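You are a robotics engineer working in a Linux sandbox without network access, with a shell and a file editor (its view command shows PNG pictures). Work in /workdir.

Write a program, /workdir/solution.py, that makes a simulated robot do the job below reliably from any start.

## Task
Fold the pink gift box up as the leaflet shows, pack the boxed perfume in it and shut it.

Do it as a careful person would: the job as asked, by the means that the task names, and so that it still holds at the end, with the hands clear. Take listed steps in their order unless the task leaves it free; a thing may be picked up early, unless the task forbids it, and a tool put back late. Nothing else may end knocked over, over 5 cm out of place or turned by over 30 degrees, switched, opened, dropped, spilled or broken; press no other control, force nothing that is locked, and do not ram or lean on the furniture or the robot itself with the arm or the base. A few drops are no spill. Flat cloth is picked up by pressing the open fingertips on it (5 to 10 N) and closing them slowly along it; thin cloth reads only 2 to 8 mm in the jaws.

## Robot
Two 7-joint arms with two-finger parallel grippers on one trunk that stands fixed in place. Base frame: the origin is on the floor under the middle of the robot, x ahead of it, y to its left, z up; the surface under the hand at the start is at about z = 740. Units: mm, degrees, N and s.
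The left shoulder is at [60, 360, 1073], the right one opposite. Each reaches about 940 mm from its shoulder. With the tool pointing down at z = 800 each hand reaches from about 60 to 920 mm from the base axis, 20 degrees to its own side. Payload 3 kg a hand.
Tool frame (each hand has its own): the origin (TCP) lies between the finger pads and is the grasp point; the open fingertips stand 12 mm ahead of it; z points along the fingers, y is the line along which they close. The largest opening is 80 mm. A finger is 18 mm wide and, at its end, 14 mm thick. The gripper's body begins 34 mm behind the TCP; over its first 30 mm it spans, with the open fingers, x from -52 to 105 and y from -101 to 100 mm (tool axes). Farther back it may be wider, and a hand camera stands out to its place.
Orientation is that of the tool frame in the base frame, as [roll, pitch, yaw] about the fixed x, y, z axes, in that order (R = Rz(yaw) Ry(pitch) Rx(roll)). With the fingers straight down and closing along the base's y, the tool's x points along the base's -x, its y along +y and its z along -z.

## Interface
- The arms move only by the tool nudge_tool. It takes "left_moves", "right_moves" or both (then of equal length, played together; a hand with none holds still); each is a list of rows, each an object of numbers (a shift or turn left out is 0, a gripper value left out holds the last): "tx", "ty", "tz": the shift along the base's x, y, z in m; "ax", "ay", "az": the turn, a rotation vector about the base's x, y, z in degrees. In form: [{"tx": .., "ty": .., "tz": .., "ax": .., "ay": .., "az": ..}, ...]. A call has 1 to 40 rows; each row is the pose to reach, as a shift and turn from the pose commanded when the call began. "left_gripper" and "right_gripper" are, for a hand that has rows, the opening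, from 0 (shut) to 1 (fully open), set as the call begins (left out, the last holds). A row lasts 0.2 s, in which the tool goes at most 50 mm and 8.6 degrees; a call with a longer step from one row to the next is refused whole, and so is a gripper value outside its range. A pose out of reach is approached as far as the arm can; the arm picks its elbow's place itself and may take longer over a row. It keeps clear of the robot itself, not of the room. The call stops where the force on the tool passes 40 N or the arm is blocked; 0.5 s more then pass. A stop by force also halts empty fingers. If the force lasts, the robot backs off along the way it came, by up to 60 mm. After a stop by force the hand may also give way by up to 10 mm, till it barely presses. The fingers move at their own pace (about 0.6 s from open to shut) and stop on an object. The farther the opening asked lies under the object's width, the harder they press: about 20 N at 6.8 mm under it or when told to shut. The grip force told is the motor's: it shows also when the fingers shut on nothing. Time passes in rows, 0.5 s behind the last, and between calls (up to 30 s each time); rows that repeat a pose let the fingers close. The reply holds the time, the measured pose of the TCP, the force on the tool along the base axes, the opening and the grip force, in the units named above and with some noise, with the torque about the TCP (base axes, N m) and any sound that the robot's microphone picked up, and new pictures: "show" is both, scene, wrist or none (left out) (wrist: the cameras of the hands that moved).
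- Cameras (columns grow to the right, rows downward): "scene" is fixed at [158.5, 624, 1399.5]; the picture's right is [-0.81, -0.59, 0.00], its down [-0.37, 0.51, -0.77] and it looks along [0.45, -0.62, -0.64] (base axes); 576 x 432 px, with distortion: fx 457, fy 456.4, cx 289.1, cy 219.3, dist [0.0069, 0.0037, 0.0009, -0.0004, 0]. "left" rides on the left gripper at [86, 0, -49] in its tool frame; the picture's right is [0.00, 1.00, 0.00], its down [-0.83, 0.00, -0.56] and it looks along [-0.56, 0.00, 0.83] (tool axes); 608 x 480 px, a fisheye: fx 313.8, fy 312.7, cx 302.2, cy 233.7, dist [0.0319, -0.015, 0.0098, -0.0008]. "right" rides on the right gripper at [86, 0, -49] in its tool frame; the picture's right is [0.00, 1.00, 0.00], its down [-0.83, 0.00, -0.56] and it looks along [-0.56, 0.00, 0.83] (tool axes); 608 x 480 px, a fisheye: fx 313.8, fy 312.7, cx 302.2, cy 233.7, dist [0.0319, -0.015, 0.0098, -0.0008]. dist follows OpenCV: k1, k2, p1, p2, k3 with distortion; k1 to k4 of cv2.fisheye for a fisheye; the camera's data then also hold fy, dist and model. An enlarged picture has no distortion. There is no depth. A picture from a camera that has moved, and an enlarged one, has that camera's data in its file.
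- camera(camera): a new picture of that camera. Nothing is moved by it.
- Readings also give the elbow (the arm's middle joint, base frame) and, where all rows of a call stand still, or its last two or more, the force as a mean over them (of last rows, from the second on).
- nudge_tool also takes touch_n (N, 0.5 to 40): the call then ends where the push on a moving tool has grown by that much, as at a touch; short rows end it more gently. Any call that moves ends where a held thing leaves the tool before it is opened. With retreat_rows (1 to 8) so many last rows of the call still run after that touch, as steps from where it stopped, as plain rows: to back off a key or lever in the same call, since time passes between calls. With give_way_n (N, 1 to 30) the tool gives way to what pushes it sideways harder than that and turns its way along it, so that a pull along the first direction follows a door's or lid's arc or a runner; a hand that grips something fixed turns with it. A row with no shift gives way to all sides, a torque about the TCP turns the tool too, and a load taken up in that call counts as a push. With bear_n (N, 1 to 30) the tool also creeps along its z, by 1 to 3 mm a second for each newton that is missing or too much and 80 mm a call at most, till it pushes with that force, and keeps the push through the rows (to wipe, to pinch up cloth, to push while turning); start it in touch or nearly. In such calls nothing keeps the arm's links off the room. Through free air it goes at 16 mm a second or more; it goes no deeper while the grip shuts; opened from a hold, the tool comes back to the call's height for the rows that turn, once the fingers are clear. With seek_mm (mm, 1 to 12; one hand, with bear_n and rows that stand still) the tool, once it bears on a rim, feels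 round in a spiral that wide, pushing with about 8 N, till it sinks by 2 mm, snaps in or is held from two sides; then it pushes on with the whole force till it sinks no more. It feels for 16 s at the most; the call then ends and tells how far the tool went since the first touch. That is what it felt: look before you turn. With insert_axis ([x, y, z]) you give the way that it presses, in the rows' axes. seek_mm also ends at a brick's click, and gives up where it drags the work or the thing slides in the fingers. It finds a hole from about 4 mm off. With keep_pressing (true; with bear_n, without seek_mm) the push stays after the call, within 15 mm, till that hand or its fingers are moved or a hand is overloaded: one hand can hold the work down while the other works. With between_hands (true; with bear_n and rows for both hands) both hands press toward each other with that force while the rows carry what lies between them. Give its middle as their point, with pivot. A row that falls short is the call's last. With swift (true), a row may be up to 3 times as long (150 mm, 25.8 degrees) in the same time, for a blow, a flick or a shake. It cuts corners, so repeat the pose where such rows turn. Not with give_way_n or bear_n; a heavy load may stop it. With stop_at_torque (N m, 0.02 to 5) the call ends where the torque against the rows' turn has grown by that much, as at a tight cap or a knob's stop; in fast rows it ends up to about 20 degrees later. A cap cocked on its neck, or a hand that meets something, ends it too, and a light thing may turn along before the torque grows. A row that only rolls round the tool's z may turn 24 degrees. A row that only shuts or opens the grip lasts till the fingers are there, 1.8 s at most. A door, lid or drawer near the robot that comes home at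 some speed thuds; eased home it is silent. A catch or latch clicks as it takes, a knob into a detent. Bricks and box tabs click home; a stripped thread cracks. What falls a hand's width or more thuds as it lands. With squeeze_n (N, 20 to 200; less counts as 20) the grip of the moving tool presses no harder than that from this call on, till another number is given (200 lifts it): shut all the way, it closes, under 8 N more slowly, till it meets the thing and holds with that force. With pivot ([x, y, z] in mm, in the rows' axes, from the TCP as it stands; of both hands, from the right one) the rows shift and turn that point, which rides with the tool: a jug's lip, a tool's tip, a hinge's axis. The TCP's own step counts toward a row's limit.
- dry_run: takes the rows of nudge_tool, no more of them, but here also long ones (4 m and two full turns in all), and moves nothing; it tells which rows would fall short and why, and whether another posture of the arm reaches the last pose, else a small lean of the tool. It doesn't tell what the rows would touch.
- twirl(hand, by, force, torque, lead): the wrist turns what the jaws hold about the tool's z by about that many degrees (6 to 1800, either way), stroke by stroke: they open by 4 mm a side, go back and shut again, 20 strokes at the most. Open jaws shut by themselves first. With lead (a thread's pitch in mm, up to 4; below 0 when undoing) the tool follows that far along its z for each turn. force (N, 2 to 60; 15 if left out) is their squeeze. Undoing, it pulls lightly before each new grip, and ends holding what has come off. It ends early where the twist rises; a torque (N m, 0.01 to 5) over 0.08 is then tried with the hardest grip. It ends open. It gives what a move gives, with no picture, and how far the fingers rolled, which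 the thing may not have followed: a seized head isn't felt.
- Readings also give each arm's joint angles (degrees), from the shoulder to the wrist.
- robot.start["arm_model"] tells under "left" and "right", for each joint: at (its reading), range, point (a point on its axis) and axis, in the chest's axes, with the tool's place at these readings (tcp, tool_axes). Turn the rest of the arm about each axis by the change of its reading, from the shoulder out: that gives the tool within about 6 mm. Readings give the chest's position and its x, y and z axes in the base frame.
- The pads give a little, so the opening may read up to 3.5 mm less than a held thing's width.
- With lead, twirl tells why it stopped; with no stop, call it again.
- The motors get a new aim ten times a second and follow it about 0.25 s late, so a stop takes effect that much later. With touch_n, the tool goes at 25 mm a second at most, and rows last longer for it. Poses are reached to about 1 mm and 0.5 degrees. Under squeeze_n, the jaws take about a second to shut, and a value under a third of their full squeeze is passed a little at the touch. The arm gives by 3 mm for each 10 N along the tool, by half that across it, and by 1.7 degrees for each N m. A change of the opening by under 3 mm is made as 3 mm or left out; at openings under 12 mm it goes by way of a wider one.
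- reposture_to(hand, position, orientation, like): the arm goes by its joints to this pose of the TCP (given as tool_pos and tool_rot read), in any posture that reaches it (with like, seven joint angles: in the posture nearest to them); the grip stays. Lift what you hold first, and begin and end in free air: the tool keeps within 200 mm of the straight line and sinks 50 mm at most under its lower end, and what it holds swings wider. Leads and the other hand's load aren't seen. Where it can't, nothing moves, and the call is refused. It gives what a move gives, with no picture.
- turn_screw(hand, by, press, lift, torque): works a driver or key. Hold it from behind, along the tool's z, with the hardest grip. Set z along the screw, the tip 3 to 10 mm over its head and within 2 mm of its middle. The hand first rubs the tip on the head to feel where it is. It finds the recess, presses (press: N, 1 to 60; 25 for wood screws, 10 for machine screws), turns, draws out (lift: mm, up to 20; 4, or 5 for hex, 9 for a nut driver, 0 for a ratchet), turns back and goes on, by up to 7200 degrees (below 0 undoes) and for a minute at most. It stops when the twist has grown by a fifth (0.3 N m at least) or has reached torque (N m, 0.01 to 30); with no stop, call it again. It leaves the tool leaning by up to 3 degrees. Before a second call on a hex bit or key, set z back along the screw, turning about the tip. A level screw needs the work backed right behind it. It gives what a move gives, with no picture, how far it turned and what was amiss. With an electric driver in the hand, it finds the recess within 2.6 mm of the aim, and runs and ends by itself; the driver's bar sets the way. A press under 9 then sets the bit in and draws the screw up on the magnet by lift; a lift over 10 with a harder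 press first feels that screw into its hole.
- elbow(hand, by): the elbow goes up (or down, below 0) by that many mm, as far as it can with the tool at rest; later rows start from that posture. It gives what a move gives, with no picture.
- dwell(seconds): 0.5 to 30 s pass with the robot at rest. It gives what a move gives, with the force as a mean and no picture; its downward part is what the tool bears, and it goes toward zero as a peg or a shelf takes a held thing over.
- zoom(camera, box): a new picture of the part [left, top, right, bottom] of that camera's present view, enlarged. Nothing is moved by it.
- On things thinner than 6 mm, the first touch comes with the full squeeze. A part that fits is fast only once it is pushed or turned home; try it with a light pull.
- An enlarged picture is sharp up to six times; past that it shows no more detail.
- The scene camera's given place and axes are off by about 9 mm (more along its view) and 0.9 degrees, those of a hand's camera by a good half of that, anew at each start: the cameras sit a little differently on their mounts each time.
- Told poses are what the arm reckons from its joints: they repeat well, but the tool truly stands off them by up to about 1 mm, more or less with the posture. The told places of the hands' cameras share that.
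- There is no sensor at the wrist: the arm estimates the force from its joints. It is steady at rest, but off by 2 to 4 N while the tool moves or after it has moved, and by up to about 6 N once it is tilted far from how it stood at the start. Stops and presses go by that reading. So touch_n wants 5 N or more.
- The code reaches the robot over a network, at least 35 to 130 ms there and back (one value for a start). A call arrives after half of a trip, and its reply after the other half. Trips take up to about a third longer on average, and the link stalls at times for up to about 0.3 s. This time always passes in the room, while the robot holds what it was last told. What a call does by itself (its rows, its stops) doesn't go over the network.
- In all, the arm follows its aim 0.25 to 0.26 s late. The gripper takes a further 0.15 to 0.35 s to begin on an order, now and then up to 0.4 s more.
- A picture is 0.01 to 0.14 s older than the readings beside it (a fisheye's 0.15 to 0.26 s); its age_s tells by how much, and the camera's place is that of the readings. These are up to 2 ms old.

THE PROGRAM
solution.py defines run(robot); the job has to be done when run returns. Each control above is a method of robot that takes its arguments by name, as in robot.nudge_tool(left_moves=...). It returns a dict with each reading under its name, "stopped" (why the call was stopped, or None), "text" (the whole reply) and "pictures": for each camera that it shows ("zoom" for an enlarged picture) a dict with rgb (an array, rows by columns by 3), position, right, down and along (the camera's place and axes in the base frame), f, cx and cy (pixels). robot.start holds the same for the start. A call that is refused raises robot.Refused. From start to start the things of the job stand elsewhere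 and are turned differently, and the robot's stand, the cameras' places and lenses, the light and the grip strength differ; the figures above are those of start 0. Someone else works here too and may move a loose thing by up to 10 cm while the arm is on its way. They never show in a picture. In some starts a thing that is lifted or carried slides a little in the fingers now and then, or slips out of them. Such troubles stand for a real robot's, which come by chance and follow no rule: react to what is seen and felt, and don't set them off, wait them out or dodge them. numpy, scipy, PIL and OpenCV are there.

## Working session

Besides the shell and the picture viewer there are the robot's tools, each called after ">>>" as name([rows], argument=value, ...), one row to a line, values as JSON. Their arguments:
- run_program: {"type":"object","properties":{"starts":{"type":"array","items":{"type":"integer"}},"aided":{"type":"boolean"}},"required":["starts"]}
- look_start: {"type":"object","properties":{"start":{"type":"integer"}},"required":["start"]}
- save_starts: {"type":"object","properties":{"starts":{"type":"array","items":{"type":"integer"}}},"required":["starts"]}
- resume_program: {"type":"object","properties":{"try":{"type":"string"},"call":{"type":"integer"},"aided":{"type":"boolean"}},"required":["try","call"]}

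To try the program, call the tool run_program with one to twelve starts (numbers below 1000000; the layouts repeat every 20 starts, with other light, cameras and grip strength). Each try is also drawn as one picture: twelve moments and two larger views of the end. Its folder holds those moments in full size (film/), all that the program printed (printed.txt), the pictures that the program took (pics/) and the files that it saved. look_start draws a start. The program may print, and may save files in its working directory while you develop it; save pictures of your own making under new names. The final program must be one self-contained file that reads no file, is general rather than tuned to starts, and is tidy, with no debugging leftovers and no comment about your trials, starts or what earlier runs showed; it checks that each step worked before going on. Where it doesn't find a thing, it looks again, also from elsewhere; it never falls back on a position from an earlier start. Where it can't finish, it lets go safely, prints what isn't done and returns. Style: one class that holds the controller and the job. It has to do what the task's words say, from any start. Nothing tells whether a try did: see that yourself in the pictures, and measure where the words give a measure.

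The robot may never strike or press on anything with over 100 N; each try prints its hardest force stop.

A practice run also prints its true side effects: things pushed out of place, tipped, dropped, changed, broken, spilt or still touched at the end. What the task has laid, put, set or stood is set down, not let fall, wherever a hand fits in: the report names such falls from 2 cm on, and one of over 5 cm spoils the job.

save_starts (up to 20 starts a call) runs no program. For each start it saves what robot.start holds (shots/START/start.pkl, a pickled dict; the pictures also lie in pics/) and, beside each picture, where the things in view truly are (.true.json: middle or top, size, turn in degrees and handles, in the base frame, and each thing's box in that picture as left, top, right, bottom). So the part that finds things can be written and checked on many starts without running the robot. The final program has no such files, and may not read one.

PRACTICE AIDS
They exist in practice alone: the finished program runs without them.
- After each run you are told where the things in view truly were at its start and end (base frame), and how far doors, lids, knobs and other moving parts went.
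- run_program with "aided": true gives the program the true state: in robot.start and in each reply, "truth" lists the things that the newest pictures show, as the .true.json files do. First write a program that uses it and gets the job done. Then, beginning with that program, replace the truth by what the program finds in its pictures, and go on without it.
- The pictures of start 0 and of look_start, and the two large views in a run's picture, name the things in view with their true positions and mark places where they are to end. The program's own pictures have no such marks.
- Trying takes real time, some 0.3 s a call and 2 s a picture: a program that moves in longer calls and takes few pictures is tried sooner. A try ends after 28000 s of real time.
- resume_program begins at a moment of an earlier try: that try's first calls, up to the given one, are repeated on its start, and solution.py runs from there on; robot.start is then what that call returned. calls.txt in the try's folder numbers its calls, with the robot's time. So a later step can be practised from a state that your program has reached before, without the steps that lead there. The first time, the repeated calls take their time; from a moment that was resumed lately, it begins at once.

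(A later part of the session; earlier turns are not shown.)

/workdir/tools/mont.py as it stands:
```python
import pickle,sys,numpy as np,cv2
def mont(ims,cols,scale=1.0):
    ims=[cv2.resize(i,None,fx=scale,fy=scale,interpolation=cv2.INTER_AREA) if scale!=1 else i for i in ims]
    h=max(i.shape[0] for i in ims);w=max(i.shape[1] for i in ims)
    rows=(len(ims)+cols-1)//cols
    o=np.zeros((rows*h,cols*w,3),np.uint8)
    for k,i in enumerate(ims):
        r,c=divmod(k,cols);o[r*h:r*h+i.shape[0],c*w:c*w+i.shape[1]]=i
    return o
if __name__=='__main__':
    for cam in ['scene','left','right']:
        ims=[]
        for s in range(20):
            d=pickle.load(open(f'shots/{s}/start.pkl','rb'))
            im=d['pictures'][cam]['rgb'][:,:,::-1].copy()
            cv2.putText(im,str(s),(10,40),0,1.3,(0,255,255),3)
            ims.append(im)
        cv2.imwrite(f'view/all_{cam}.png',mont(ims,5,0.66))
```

```bash
cd /workdir; cat sim/mock.py; cat sim/model.py
```

```text
import mujoco, numpy as np, pickle, json, sys, cv2, os
sys.path.insert(0,'/workdir/sim');sys.path.insert(0,'/workdir/tools')
from model import *
from mont import mont
class Refused(Exception): pass
PAR=dict(k=0.33/170,my=0.19/170,yld=12,set=0.65,tau=1.6,fric=0.02/170,mu_card=0.5,mu_table=0.38,mu_pad=1.0,mu_finger=0.7,dens=0.45,lo=-80,hi=175)
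def vs(V): return ' '.join(f'{v:.6f}' for v in (A(V)/1000).ravel())
def build(P,perf):
    assets=[];cnt=[0]
    def geom(V,attr):
        V=A(V,float);lo,hi=V.min(0),V.max(0)
        if len(V)==8 and all(np.all((np.abs(v-lo)<1e-6)|(np.abs(v-hi)<1e-6)) for v in V): return f'<geom type="box" pos="{vs((lo+hi)/2)}" size="{vs((hi-lo)/2)}" {attr}/>'
        cnt[0]+=1;assets.append(f'<mesh name="m{cnt[0]}" vertex="{vs(V)}"/>');return f'<geom type="mesh" mesh="m{cnt[0]}" {attr}/>'
    def body(n):
        par,pv,ax,polys,ln=PAN[n];p=A([*pv,0.]);pp=A([*PAN[par][1],0.]) if par else p
        s=f'<body name="{n}" pos="{vs(p-pp)}">'
        s+=f'<joint name="{n}" axis="{ax[0]} {ax[1]} 0" stiffness="{P["k"]*ln}" damping="{P["k"]*ln*0.02}" armature="1e-5" frictionloss="{P["fric"]*ln}" range="{P["lo"]} {P["hi"]}"/>' if par else '<freejoint name="base"/>'
        for q in polys: s+=geom(prism(q)-p,f'density="{P["dens"]/0.003}" friction="{P["mu_card"]}" contype="1" conaffinity="1"')
        return s+''.join(body(c) for c in PAN if PAN[c][0]==n)+'</body>'
    hands='';act=''
    for h,bit in (('left',2),('right',4)):
        at=f'contype="{bit}" conaffinity="{1+(6-bit)}" priority="2" mass="0"'
        hands+=f'<body name="{h}_t" mocap="true"><site name="{h}_t"/></body><body name="{h}" gravcomp="1"><joint type="free" name="{h}" damping="0"/><inertial pos="0 0 0" mass="2" diaginertia="0.02 0.02 0.02"/><site name="{h}"/>'
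        for n,V in HAND.items(): hands+=geom(V,at+f' name="{h} {n}" friction="0.5"')
        for sg in (1,-1):
            hands+=f'<body name="{h}{sg}" gravcomp="1"><inertial pos="0 0 0" mass="0.3" diaginertia="1e-4 1e-4 1e-4"/><joint type="slide" name="{h}{sg}" axis="0 {sg} 0" damping="60"/>'
            for n,V in FINGER.items(): hands+=geom((V*[1,sg,1]),at+f' name="{h} {n}{sg}" friction="{P["mu_pad"] if n=="pad" else P["mu_finger"]}"')
            hands+='</body>'
        hands+='</body>'
        for i in range(6):
            g=[0]*6;g[i]=1;kp,kv=(3500,150) if i<3 else (34,1.5)
            act+=f'<position site="{h}" refsite="{h}_t" gear="{" ".join(map(str,g))}" kp="{kp}" kv="{kv}"/>'
        act+=f'<position name="g{h}" joint="{h}1" kp="12000" forcerange="-40 40"/>'
    b=body('base')
    eq=''.join(f'<joint joint1="{h}1" joint2="{h}-1" solref="0.004 1" solimp="0.99 0.999 0.001"/>' for h in ('left','right'))
    return f'''<mujoco><option timestep="0.001" integrator="implicitfast" cone="elliptic" impratio="10" noslip_iterations="4"/><default><geom solref="0.003 1" solimp="0.98 0.999 0.0005"/></default><asset>{"".join(assets)}</asset><worldbody>
<geom name="table" type="plane" size="2 2 1" pos="0 0 0.74" friction="{P["mu_table"]}" priority="1" contype="1" conaffinity="1"/>{b}
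<body name="perfume" pos="{vs(perf[:3])}" euler="0 0 {perf[3]}"><freejoint/><geom type="box" size="0.0525 0.0225 0.016" mass="0.1" friction="0.5"/></body>{hands}</worldbody><equality>{eq}</equality><actuator>{act}</actuator></mujoco>'''
def wxyz(R): q=Rot.from_matrix(R).as_quat();return np.r_[q[3],q[:3]]
class Mock:
    Refused=Refused
    def __init__(s,start=0,pose=None,ang=None,**par):
        s.P=P={**PAR,**par};st=pickle.load(open(f'/workdir/shots/{start}/start.pkl','rb'));s.st=st
        pose=pose or json.load(open('/workdir/tools/poses.json'))[str(start)]
        pf=[t for c in ('scene','left','right') for t in json.load(open(f'/workdir/shots/{start}/pics/000_{c}.true.json'))['things'] if t['name']=='boxed perfume'][0]
        s.m=m=mujoco.MjModel.from_xml_string(build(P,[*pf['centre'],pf['yaw']]));s.d=d=mujoco.MjData(m)
        d.joint('base').qpos[:]=[pose[0]/1000,pose[1]/1000,0.7415,*wxyz(Rot.from_euler('z',pose[2],degrees=True).as_matrix())]
        s.names=[n for n in PAN if n!='base'];s.qi=A([m.joint(n).qposadr[0] for n in s.names]);s.peak=np.zeros(len(s.names));s.ji=A([m.joint(n).id for n in s.names]);s.ln=A([PAN[n][4] for n in s.names])
        for n,a in (ang or {}).items(): d.joint(n).qpos[0]=m.qpos_spring[m.joint(n).qposadr[0]]=np.radians(a);s.peak[s.names.index(n)]=abs(a)/P['set']+12
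        s.cmd={};s.g={};s.gcur={};s.keep={};s.arm={};s.q={};s.sq={};s.lag={}
        for h in ('left','right'):
            s.cmd[h]=(A(st[h+'_tool_pos']),Rot.from_euler('xyz',st[h+'_tool_rot'],degrees=True).as_matrix());s.g[h]=s.gcur[h]=80.
            d.joint(h).qpos[:]=[*s.cmd[h][0]/1000,*wxyz(s.cmd[h][1])];d.joint(h+'1').qpos[0]=d.joint(h+'-1').qpos[0]=0.04
            s.arm[h]=Arm(st['arm_model'][h]);s.q[h]=A(st[h+'_joint angles']);s.aim(h,*s.cmd[h])
        s.frames=[];s.warn={};s.ncall=0;s.film=False;s.armcheck=True;s.verbose=True
        s.run(0.1);s.start={**st,**s.reply(None)}
    def aim(s,h,p,R):
        i=s.m.body(h+'_t').mocapid[0];s.d.mocap_pos[i]=p/1000;s.d.mocap_quat[i]=wxyz(R)
    def pose(s,h): b=s.d.body(h);return b.xpos*1000,b.xmat.reshape(3,3).copy()
    def force(s,h):
        f=np.zeros(3);c6=np.zeros(6);root=s.m.body(h).id;d=s.d
        if not d.ncon: return f
        r=s.m.body_rootid[s.m.geom_bodyid[d.contact.geom]]==root
        for i in np.nonzero(r.any(1))[0]:
            mujoco.mj_contactForce(s.m,d,i,c6);f+=(d.contact.frame[i].reshape(3,3).T@c6[:3])*(1 if r[i,1] else -1)
        return f
    def run(s,t):
        m,d,P=s.m,s.d,s.P
        for _ in range(max(1,int(round(t/0.01)))):
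            for h in s.g:
                s.gcur[h]+=np.clip(s.g[h]-s.gcur[h],-1.4,1.4);d.actuator('g'+h).ctrl[0]=s.gcur[h]/2000
            mujoco.mj_step(m,d,10)
            q=np.degrees(d.qpos[s.qi]);s.peak=np.maximum(s.peak,np.abs(q));y=P['yld'];el=y+(1-P['set'])*np.maximum(s.peak-y,0)
            m.jnt_stiffness[s.ji]=P['my']*s.ln/np.radians(el);r=np.degrees(m.qpos_spring[s.qi])
            up=P['set']*(q-y-np.clip(q-y,0,60)/6);dn=np.where(r>0,np.minimum(q+1.3*y,r),np.minimum(r,P['set']*(q+y)))
            tg=np.where((up>r)&(q-r>y),up,np.where(r-q>y,np.minimum(dn,r),r))
            m.qpos_spring[s.qi]=np.radians(r+(tg-r)*0.01/P['tau'])
    def watch(s):
        m,d=s.m,s.d
        for g in d.contact.geom:
            n=[m.geom(i).name or m.body(m.geom_bodyid[i]).name for i in g]
            hb=[x.split(' ')[0] in('left','right') and x.split(' ')[1] in HAND for x in n]
            both=all(m.geom_contype[i]>1 for i in g)
            if any(hb) or both: s.warn.setdefault('touch '+' / '.join(n),'')
    def arms(s):
        if not s.armcheck: return
        for h in s.q:
            q,e,ea=s.arm[h].ik(s.q[h],*s.pose(h));s.q[h]=q;mg=np.minimum(q-s.arm[h].rng[:,0],s.arm[h].rng[:,1]-q)
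            if e>2 or ea>1: s.warn[h+' unreachable']=f'{e:.0f} {ea:.0f} {q.round()}'
            elif mg.min()<8: s.warn[h+' near limit']=f'{q.round()}'
            if q[5]<12: s.warn[h+' wrist straight']=f'{q.round()}'
        C={h:s.arm[h].capsules(s.q[h]) for h in s.q}
        for h in s.q:
            p,R=s.pose(h);C[h]=C[h]+[(p+R@[0,-76,-66],p+R@[0,76,-66],30),(p+R@[0,60,-132],p+R@[0,0,-135],38),(p+R@[90,0,-57],p+R@[30,0,-92],17),(p+R@[-40,0,-56],p+R@[-40,0,-72],16)]
        dm,i,j=min((segdist(a,b,c,e)-r-t,i,j) for i,(a,b,r) in enumerate(C['left']) for j,(c,e,t) in enumerate(C['right']))
        if dm<25 and dm<s.warn.get('arms close',(99,))[0]: s.warn['arms close']=(round(dm),i,j)
        for h in s.q:
            lo=min(min(a[2],b[2])-r for a,b,r in C[h][:7])-740
            if lo<25: s.warn[h+' arm low']=round(lo)
    def nudge_tool(s,left_moves=None,right_moves=None,left_gripper=None,right_gripper=None,show=None,touch_n=None,bear_n=None,insert_axis=None,keep_pressing=False,squeeze_n=None,swift=False,**kw):
        assert not kw,kw
        rows={h:r for h,r in (('left',left_moves),('right',right_moves)) if r};n=len(next(iter(rows.values())));assert 1<=n<=40 and all(len(r)==n for r in rows.values())
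        path={}
        for h,g in (('left',left_gripper),('right',right_gripper)):
            if h in rows:
                if g is not None: s.g[h]=g*80
                s.keep.pop(h,None);p0,R0=s.cmd[h]
                path[h]=[(p0,R0)]+[(p0+1000*A([r.get(k,0) for k in('tx','ty','tz')]),Rot.from_rotvec([r.get(k,0) for k in('ax','ay','az')],degrees=True).as_matrix()@R0) for r in rows[h]]
                for a,b in zip(path[h],path[h][1:]):
                    if np.linalg.norm(a[0]-b[0])>50.01 or np.linalg.norm(Rot.from_matrix(b[1]@a[1].T).as_rotvec(degrees=True))>8.61: raise Refused('row too long')
                if squeeze_n: s.m.actuator('g'+h).forcerange[:]=[-2*min(squeeze_n,70),2*min(squeeze_n,70)]
            elif h not in s.keep and np.linalg.norm(s.force(h))>3: s.cmd[h]=s.pose(h);s.aim(h,*s.cmd[h])
        f0={h:s.force(h) for h in rows};stop=None;off={h:np.zeros(3) for h in rows}
        def creep(h,ax,fn,dt): return ax*np.clip((fn+s.force(h)@ax)*2.0,-16,16)*dt
        def tick(dt):
            for h,(ax,fn) in s.keep.items(): s.cmd[h]=(s.cmd[h][0]+creep(h,ax,fn,dt),s.cmd[h][1]);s.aim(h,*s.cmd[h])
            s.run(dt)
        for i in range(n+(2 if bear_n else 0)):
            i0,i1=min(i,n),min(i+1,n)
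            k=10 if not touch_n else max(10,int(max(np.linalg.norm(path[h][i1][0]-path[h][i0][0]) for h in rows)/25/0.02))
            for j in range(1,k+1):
                for h in rows:
                    a,b=path[h][i0],path[h][i1]
                    if bear_n: off[h]+=creep(h,A(insert_axis,float)/np.linalg.norm(insert_axis) if insert_axis is not None else a[1][:,2],bear_n,0.02)
                    s.cmd[h]=(a[0]+(b[0]-a[0])*j/k+off[h],Rot.from_rotvec(Rot.from_matrix(b[1]@a[1].T).as_rotvec()*j/k).as_matrix()@a[1]);s.aim(h,*s.cmd[h])
                tick(0.02)
                if j%2==0:
                    for h in s.cmd:
                        f=s.force(h)
                        if np.linalg.norm(f)>40: stop=f'stopped in row {i+1} ({h} hand): the force on the tool passed its limit at 40 N';s.keep={}
                        elif touch_n and h in rows and np.linalg.norm(f-f0[h])>touch_n: stop=f'stopped in row {i+1} ({h} hand): the force on the tool changed by as much as was asked'
                if stop: break
            s.watch();s.arms()
            if s.film: s.snap(f'{s.ncall+1}.{i+1}')
            if stop: break
        if stop:
            for h in rows: s.cmd[h]=s.pose(h);s.aim(h,*s.cmd[h])
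        elif keep_pressing:
            for h in rows: s.keep[h]=(A(insert_axis,float)/np.linalg.norm(insert_axis) if insert_axis is not None else s.cmd[h][1][:,2],bear_n)
        for _ in range(15): tick(0.02)
        s.d.time+=0.3
        return s.reply(stop)
    def angles(s): return dict(zip(s.names,np.degrees(s.d.qpos[s.qi])))
    def state(s):
        p,R=s.pose('base');return dict(ang=s.angles(),R=R,o=p-R@[0,0,T/2],hands={h:(*s.pose(h),s.d.joint(h+'1').qpos[0]*2000) for h in s.g},q=dict(s.q),perf=s.pose('perfume'))
    def snap(s,tag): s.frames.append((tag,s.state()))
    def reply(s,stop):
        r={'stopped':stop,'clock':s.d.time,'text':'','pictures':{}};s.ncall+=1
        for h in s.g:
            p,R=s.pose(h);r[h+'_tool_pos']=list(p);r[h+'_tool_rot']=list(Rot.from_matrix(R).as_euler('xyz',degrees=True));r[h+'_wrist_force']=r[h+'_mean force']=list(s.force(h))
            r[h+'_opening']=round(s.d.joint(h+'1').qpos[0]*2000,1);r[h+'_joint angles']=list(s.q[h]);r[h+'_grasp_force']=abs(s.d.actuator('g'+h).force[0])/2
        p,R=s.pose('base');yaw=np.degrees(np.arctan2(R[1,0],R[0,0]))
        tr=[dict(name='pink gift box',centre=list(p),yaw=yaw,tilt=round(np.degrees(np.arccos(min(1,R[2,2])))))]
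        for n,a in s.angles().items(): tr.append(dict(name='pink gift box '+n,now=a,pivot=list(s.d.body(n).xpos*1000)))
        p,R=s.pose('perfume');tr.append(dict(name='boxed perfume',centre=list(p),yaw=np.degrees(np.arctan2(R[1,0],R[0,0]))));r['truth']=tr
        if s.warn and s.verbose and set(s.warn)!=getattr(s,'lastwarn',None): print('    !!',s.warn)
        s.lastwarn=set(s.warn)
        s.warn={}
        if not s.film: s.snap(str(s.ncall-1))
        return r
    def reposture_to(s,hand,position,orientation,like):
        h=hand;R=Rot.from_euler('xyz',orientation,degrees=True).as_matrix();q1=s.arm[h].ik(A(like),A(position),R)[0];q0=s.q[h];s.keep.pop(h,None)
        for t in np.linspace(0,1,100):
            s.q[h]=q0+(q1-q0)*t;s.cmd[h]=s.arm[h].fk(s.q[h])[:2];s.aim(h,*s.cmd[h]);s.run(0.03);s.watch()
        s.run(0.3);s.arms();return s.reply(None)
    def dwell(s,seconds): s.run(min(seconds,6));return s.reply(None)
    def camera(s,camera): return s.reply(None)
    def zoom(s,camera,box): return s.reply(None)
    def save(s,f): pickle.dump(({k:getattr(s,k) for k in('cmd','g','gcur','keep','q','peak')},s.d.qpos.copy(),s.m.qpos_spring.copy(),s.d.time),open(f,'wb'))
    def load(s,f):
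        a,q,sp,t=pickle.load(open(f,'rb'));s.__dict__.update(a);s.d.qpos[:]=q;s.m.qpos_spring[:]=sp;s.d.time=t
        for h in s.g: s.aim(h,*s.cmd[h])
        s.run(0.1);s.frames=[];s.ncall=0;s.start={**s.st,**s.reply(None)}
def draw(st,arm,az=-60,el=25,dist=800,size=(480,400),f=900,at=(0,0,50),arms=True):
    yaw=np.arctan2(st['R'][1,0],st['R'][0,0]);Rb=Rot.from_euler('z',yaw).as_matrix();o=A([*st['o'][:2],740])
    S=blank_solids(st['ang'],st['R'],st['o'])
    for h,col in (('left',(250,200,160)),('right',(170,240,190))):
        S+=hand_solids(*st['hands'][h],col)
        if arms: S+=[(caps(*c),tuple(x-20-i for x in col)) for i,c in enumerate(arm[h].capsules(st['q'][h])) if i>1]
    if 'perf' in st: S.append((box(-52.5,52.5,-22.5,22.5,-16,16)@st['perf'][1].T+st['perf'][0],(60,90,20)))
    S=[((V-o)@Rb,c) for V,c in S]+[(box(-330,330,-200,330,-5,-0.1),(150,200,220))]
    a,e=np.radians([az,el]);return render(S,A(at)+dist*A([np.cos(a)*np.cos(e),np.sin(a)*np.cos(e),np.sin(e)]),at,size,f)
def sheet(frames,arm,out,views=({},),cols=4,**kw):
    ims=[]
    for tag,st in frames:
        for v in views:
            im=draw(st,arm,**{**kw,**v});cv2.putText(im,str(tag),(5,20),0,0.6,(0,0,200),2);ims.append(im)
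    cv2.imwrite(out,mont(ims,cols))
"""My own rough model of the blank, hands and arms (from measurements), for offline planning."""
import numpy as np, pickle, cv2
from scipy.spatial import ConvexHull
from scipy.spatial.transform import Rotation as Rot
A=np.array
T=3.0
def rect(x0,x1,y0,y1): return [(x0,y0),(x1,y0),(x1,y1),(x0,y1)]
def mir(p,sx=1,sy=1): return [(x*sx,y*sy) for x,y in p]
EAR=[(85,57),(131,57),(135,61),(135,94),(110,107.5),(85,109.5)]
WING=[(77,114.5),(87,116),(97,122),(107,133),(116,146),(124,160),(124,194),(77,210)]
TUCK=[(-72,216.6),(72,216.6),(72,247),(70,256),(63,264),(52,268),(-52,268),(-63,264),(-70,256),(-72,247)]
# name: parent, pivot, axis, polygons, crease length
PAN={'base':(None,(0,0),None,[rect(-78.5,78.5,-54,54)]+[mir(r,s) for s in(1,-1) for r in (rect(83.6,88,-54,54),rect(78.5,83.6,-17,17),rect(78.5,83.6,39.5,54),rect(78.5,83.6,-54,-39.5))],0),
 'front wall':('base',(0,-54),(-1,0,0),[rect(-85,-11,-112,-54),rect(11,85,-112,-54),rect(-11,11,-101,-54)],170),
 'back wall':('base',(0,54),(1,0,0),[rect(-85,85,54,111.9)],170),
 'lid':('back wall',(0,111.9),(1,0,0),[rect(-77,77,111.9,216.6)],154),
 'tuck flap':('lid',(0,216.6),(1,0,0),[TUCK],144)}
for n,s in (('left',-1),('right',1)):
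    ax=(0,-s,0)
    PAN[n+' front ear']=('front wall',(85*s,-83),ax,[mir(EAR,s,-1)],52)
    PAN[n+' back ear']=('back wall',(85*s,83),ax,[mir(EAR,s)],52)
    PAN[n+' outer wall']=('base',(88.3*s,0),ax,[mir(rect(88.3,146.3,-55,55),s)],108)
    PAN[n+' wall top']=(n+' outer wall',(146.3*s,0),ax,[mir(rect(146.3,153.05,-51,51),s)],102)
    PAN[n+' inner wall']=(n+' wall top',(153.05*s,0),ax,[mir([(153.05,-51),(209,-48),(209,48),(153.05,51)],s)],102)
    PAN[n+' lid wing']=('lid',(77*s,163),ax,[mir(WING,s)],95)
def prism(p,z0=-T/2,z1=T/2): return A([(x,y,z) for x,y in p for z in (z0,z1)],float)
def box(x0,x1,y0,y1,z0,z1): return prism(rect(x0,x1,y0,y1),z0,z1)
def cyl(r,z0,z1,n=12): return prism([(r*np.cos(a),r*np.sin(a)) for a in np.arange(n)*2*np.pi/n],z0,z1)
def caps(a,b,r):
    d=A([(np.cos(u)*np.cos(v),np.sin(u)*np.cos(v),np.sin(v)) for u in np.arange(8)*np.pi/4 for v in (-1.1,-0.4,0.4,1.1)])*r*1.05
    return np.vstack([d+a,d+b])
def roty(d): return Rot.from_euler('y',d,degrees=True).as_matrix()
HAND={'body':np.vstack([box(-16,16,-94,94,-34,-35),box(-20,20,-101,100,-44,-45),box(-25,25,-101,100,-90,-107)]),
      'housing':box(-52,-29,-14,14,-44,-83),
      'camera':box(-13,13,-14,14,-22,3)@roty(-34).T+A([86,0,-49]),
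      'stalk':np.vstack([box(24,26,-6,6,-90,-101),box(80,82,-6,6,-70,-81)]),
      'flange':cyl(32,-90,-113),'link7':cyl(45,-113,-170),'pilot':box(-34,34,30,96,-113,-152),'cable':box(-12,12,-101,-40,-100,-126)}
FINGER={'pad':box(-8.7,8.7,0,9,-6.5,12),
        'tip':np.vstack([box(-8.75,8.75,9,13.5,-6.5,9),box(-6,6,9,13.3,11.9,12)]),
        'shank':np.vstack([box(-8.75,8.75,6,14,-6.4,-6.5),box(-10.5,10.5,17,26,-24,-24.1)]),
        'root':box(-10.5,10.5,11,26,-24,-34)}
def panel_frames(ang):
    """rigid map (R,t) of each panel's flat coordinates into the box frame (z from the table)."""
    out={'base':(np.eye(3),A([0,0,T/2]))}
    def get(n):
        if n not in out:
            par,pv,ax,_,_=PAN[n];Rp,tp=get(par);r=Rot.from_rotvec(A(ax)*np.radians(ang.get(n,0))).as_matrix();p=A([*pv,0.])
            out[n]=(Rp@r,tp+Rp@(p-r@p))
        return out[n]
    for n in PAN: get(n)
    return out
class Arm:
    def __init__(s,m,chest=(0,0,1073)):
        s.at=A(m['at']);s.rng=A(m['range']);s.pt=A(m['point'])+chest;s.ax=A(m['axis']);s.ax/=np.linalg.norm(s.ax,axis=1)[:,None]
        s.tcp=A(m['tcp'])+chest;u,_,v=np.linalg.svd(A(m['tool_axes']).T);s.R=u@v
    def fk(s,q):
        R=np.eye(3);t=np.zeros(3);P=[];X=[];rs=Rot.from_rotvec(s.ax*np.radians(q-s.at)[:,None]).as_matrix()
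        for i in range(7):
            P.append(R@s.pt[i]+t);X.append(R@s.ax[i]);t=t+R@(s.pt[i]-rs[i]@s.pt[i]);R=R@rs[i]
        return R@s.tcp+t,R@s.R,A(P),A(X)
    def ik(s,q,p,R,it=30):
        q=A(q,float).copy();lo,hi=s.rng.T
        for k in range(it):
            p0,R0,P,X=s.fk(q);e=np.r_[(p-p0)/300,Rot.from_matrix(R@R0.T).as_rotvec()]
            J=np.vstack([np.cross(X,p0-P).T/300,X.T]);Ji=J.T@np.linalg.inv(J@J.T+1e-4*np.eye(6))
            g=np.radians(np.clip(lo+18-q,0,None)-np.clip(q-hi+18,0,None))*0.3
            dq=Ji@e+(np.eye(7)-Ji@J)@g*(k<it-4)
            q=np.clip(q+np.degrees(dq)*min(1,0.3/(np.abs(dq).max()+1e-9)),lo,hi)
            if np.linalg.norm(e)<3e-4 and np.abs(dq).max()<2e-3: break
        p0,R0,_,_=s.fk(q)
        return q,np.linalg.norm(p-p0),np.degrees(np.linalg.norm(Rot.from_matrix(R@R0.T).as_rotvec()))
    def capsules(s,q):
        p,R,P,X=s.fk(q);z=R[:,2];w=P[5];el=P[3];f=(w-el)/np.linalg.norm(w-el)
        return [(P[0],P[2],65),(el-X[3]*30,el+X[3]*30,62),(el,el+f*170,60),(el+f*170,w,42),(w-X[5]*45,w+X[5]*45,50),(w,p-z*207,52),(p-z*160,p-z*255,46)]
def render(solids,eye,at,size=(640,480),f=900):
    w,h=size;eye=A(eye,float);a=A(at)-eye;a=a/np.linalg.norm(a);r=np.cross(a,[0,0,1.]) if abs(a[2])<0.9999 else A([1.,0,0]);r/=np.linalg.norm(r);d=np.cross(a,r)
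    C=np.stack([r,d,a]);img=np.full((h,w,3),235,np.uint8);zb=np.zeros((h,w),np.float32);idb=np.zeros((h,w),np.int32);light=A([0.3,-0.5,0.8])
    for k,(V,col) in enumerate(solids):
        H=ConvexHull(V);Q=(V-eye)@C.T
        if Q[:,2].min()<20: continue
        uv=Q[:,:2]/Q[:,2:]*f+[w/2,h/2]
        for tri,eq in zip(H.simplices,H.equations):
            if eq[:3]@eye+eq[3]<=0: continue
            p=uv[tri];x0,y0=np.maximum(np.floor(p.min(0)).astype(int),0);x1,y1=np.minimum(np.ceil(p.max(0)).astype(int)+1,[w,h])
            if x1<=x0 or y1<=y0: continue
            m=np.zeros((y1-y0,x1-x0),np.uint8);cv2.fillConvexPoly(m,np.round((p-[x0,y0])*8).astype(np.int32),1,shift=3)
            n=C@eq[:3];dd=-(eq[:3]@eye+eq[3])
            iz=(n[0]*(np.arange(x0,x1)[None]-w/2)/f+n[1]*(np.arange(y0,y1)[:,None]-h/2)/f+n[2])/dd
            iz=np.clip(iz,1/Q[tri,2].max(),1/Q[tri,2].min())
            mm=(m>0)&(iz>zb[y0:y1,x0:x1]);zb[y0:y1,x0:x1][mm]=iz[mm]
            img[y0:y1,x0:x1][mm]=np.clip(A(col)*(0.72+0.3*eq[:3]@light),0,255);idb[y0:y1,x0:x1][mm]=hash(tuple(col))%100000+1
    e=np.zeros((h,w),bool);e[1:]|=idb[1:]!=idb[:-1];e[:,1:]|=idb[:,1:]!=idb[:,:-1];img[e]=img[e]//2
    return img
def blank_solids(ang,R=np.eye(3),o=np.zeros(3)):
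    out=[]
    for i,(n,(Rp,tp)) in enumerate(panel_frames(ang).items()):
        for p in PAN[n][3]: out.append(((prism(p)@Rp.T+tp)@R.T+o,(170+i,150,250-i)))
    return out
def hand_solids(p,R,g,col):
    out=[(V@R.T+p,(60,60,60+i) if n in('housing','camera','stalk') else tuple(c-i for c in col)) for i,(n,V) in enumerate(HAND.items())]
    for s in (1,-1):
        for n,V in FINGER.items(): out.append((((V+[0,g/2,0])*[1,s,1])@R.T+p,(40,40,40) if n=='pad' else (200,200,190)))
    return out
def segdist(a,b,c,d):
    t=np.linspace(0,1,12)[:,None];P=a+(b-a)*t;e=d-c;u=np.clip((P-c)@e/(e@e+1e-9),0,1)[:,None]
    return np.linalg.norm(P-c-u*e,axis=1).min()
```

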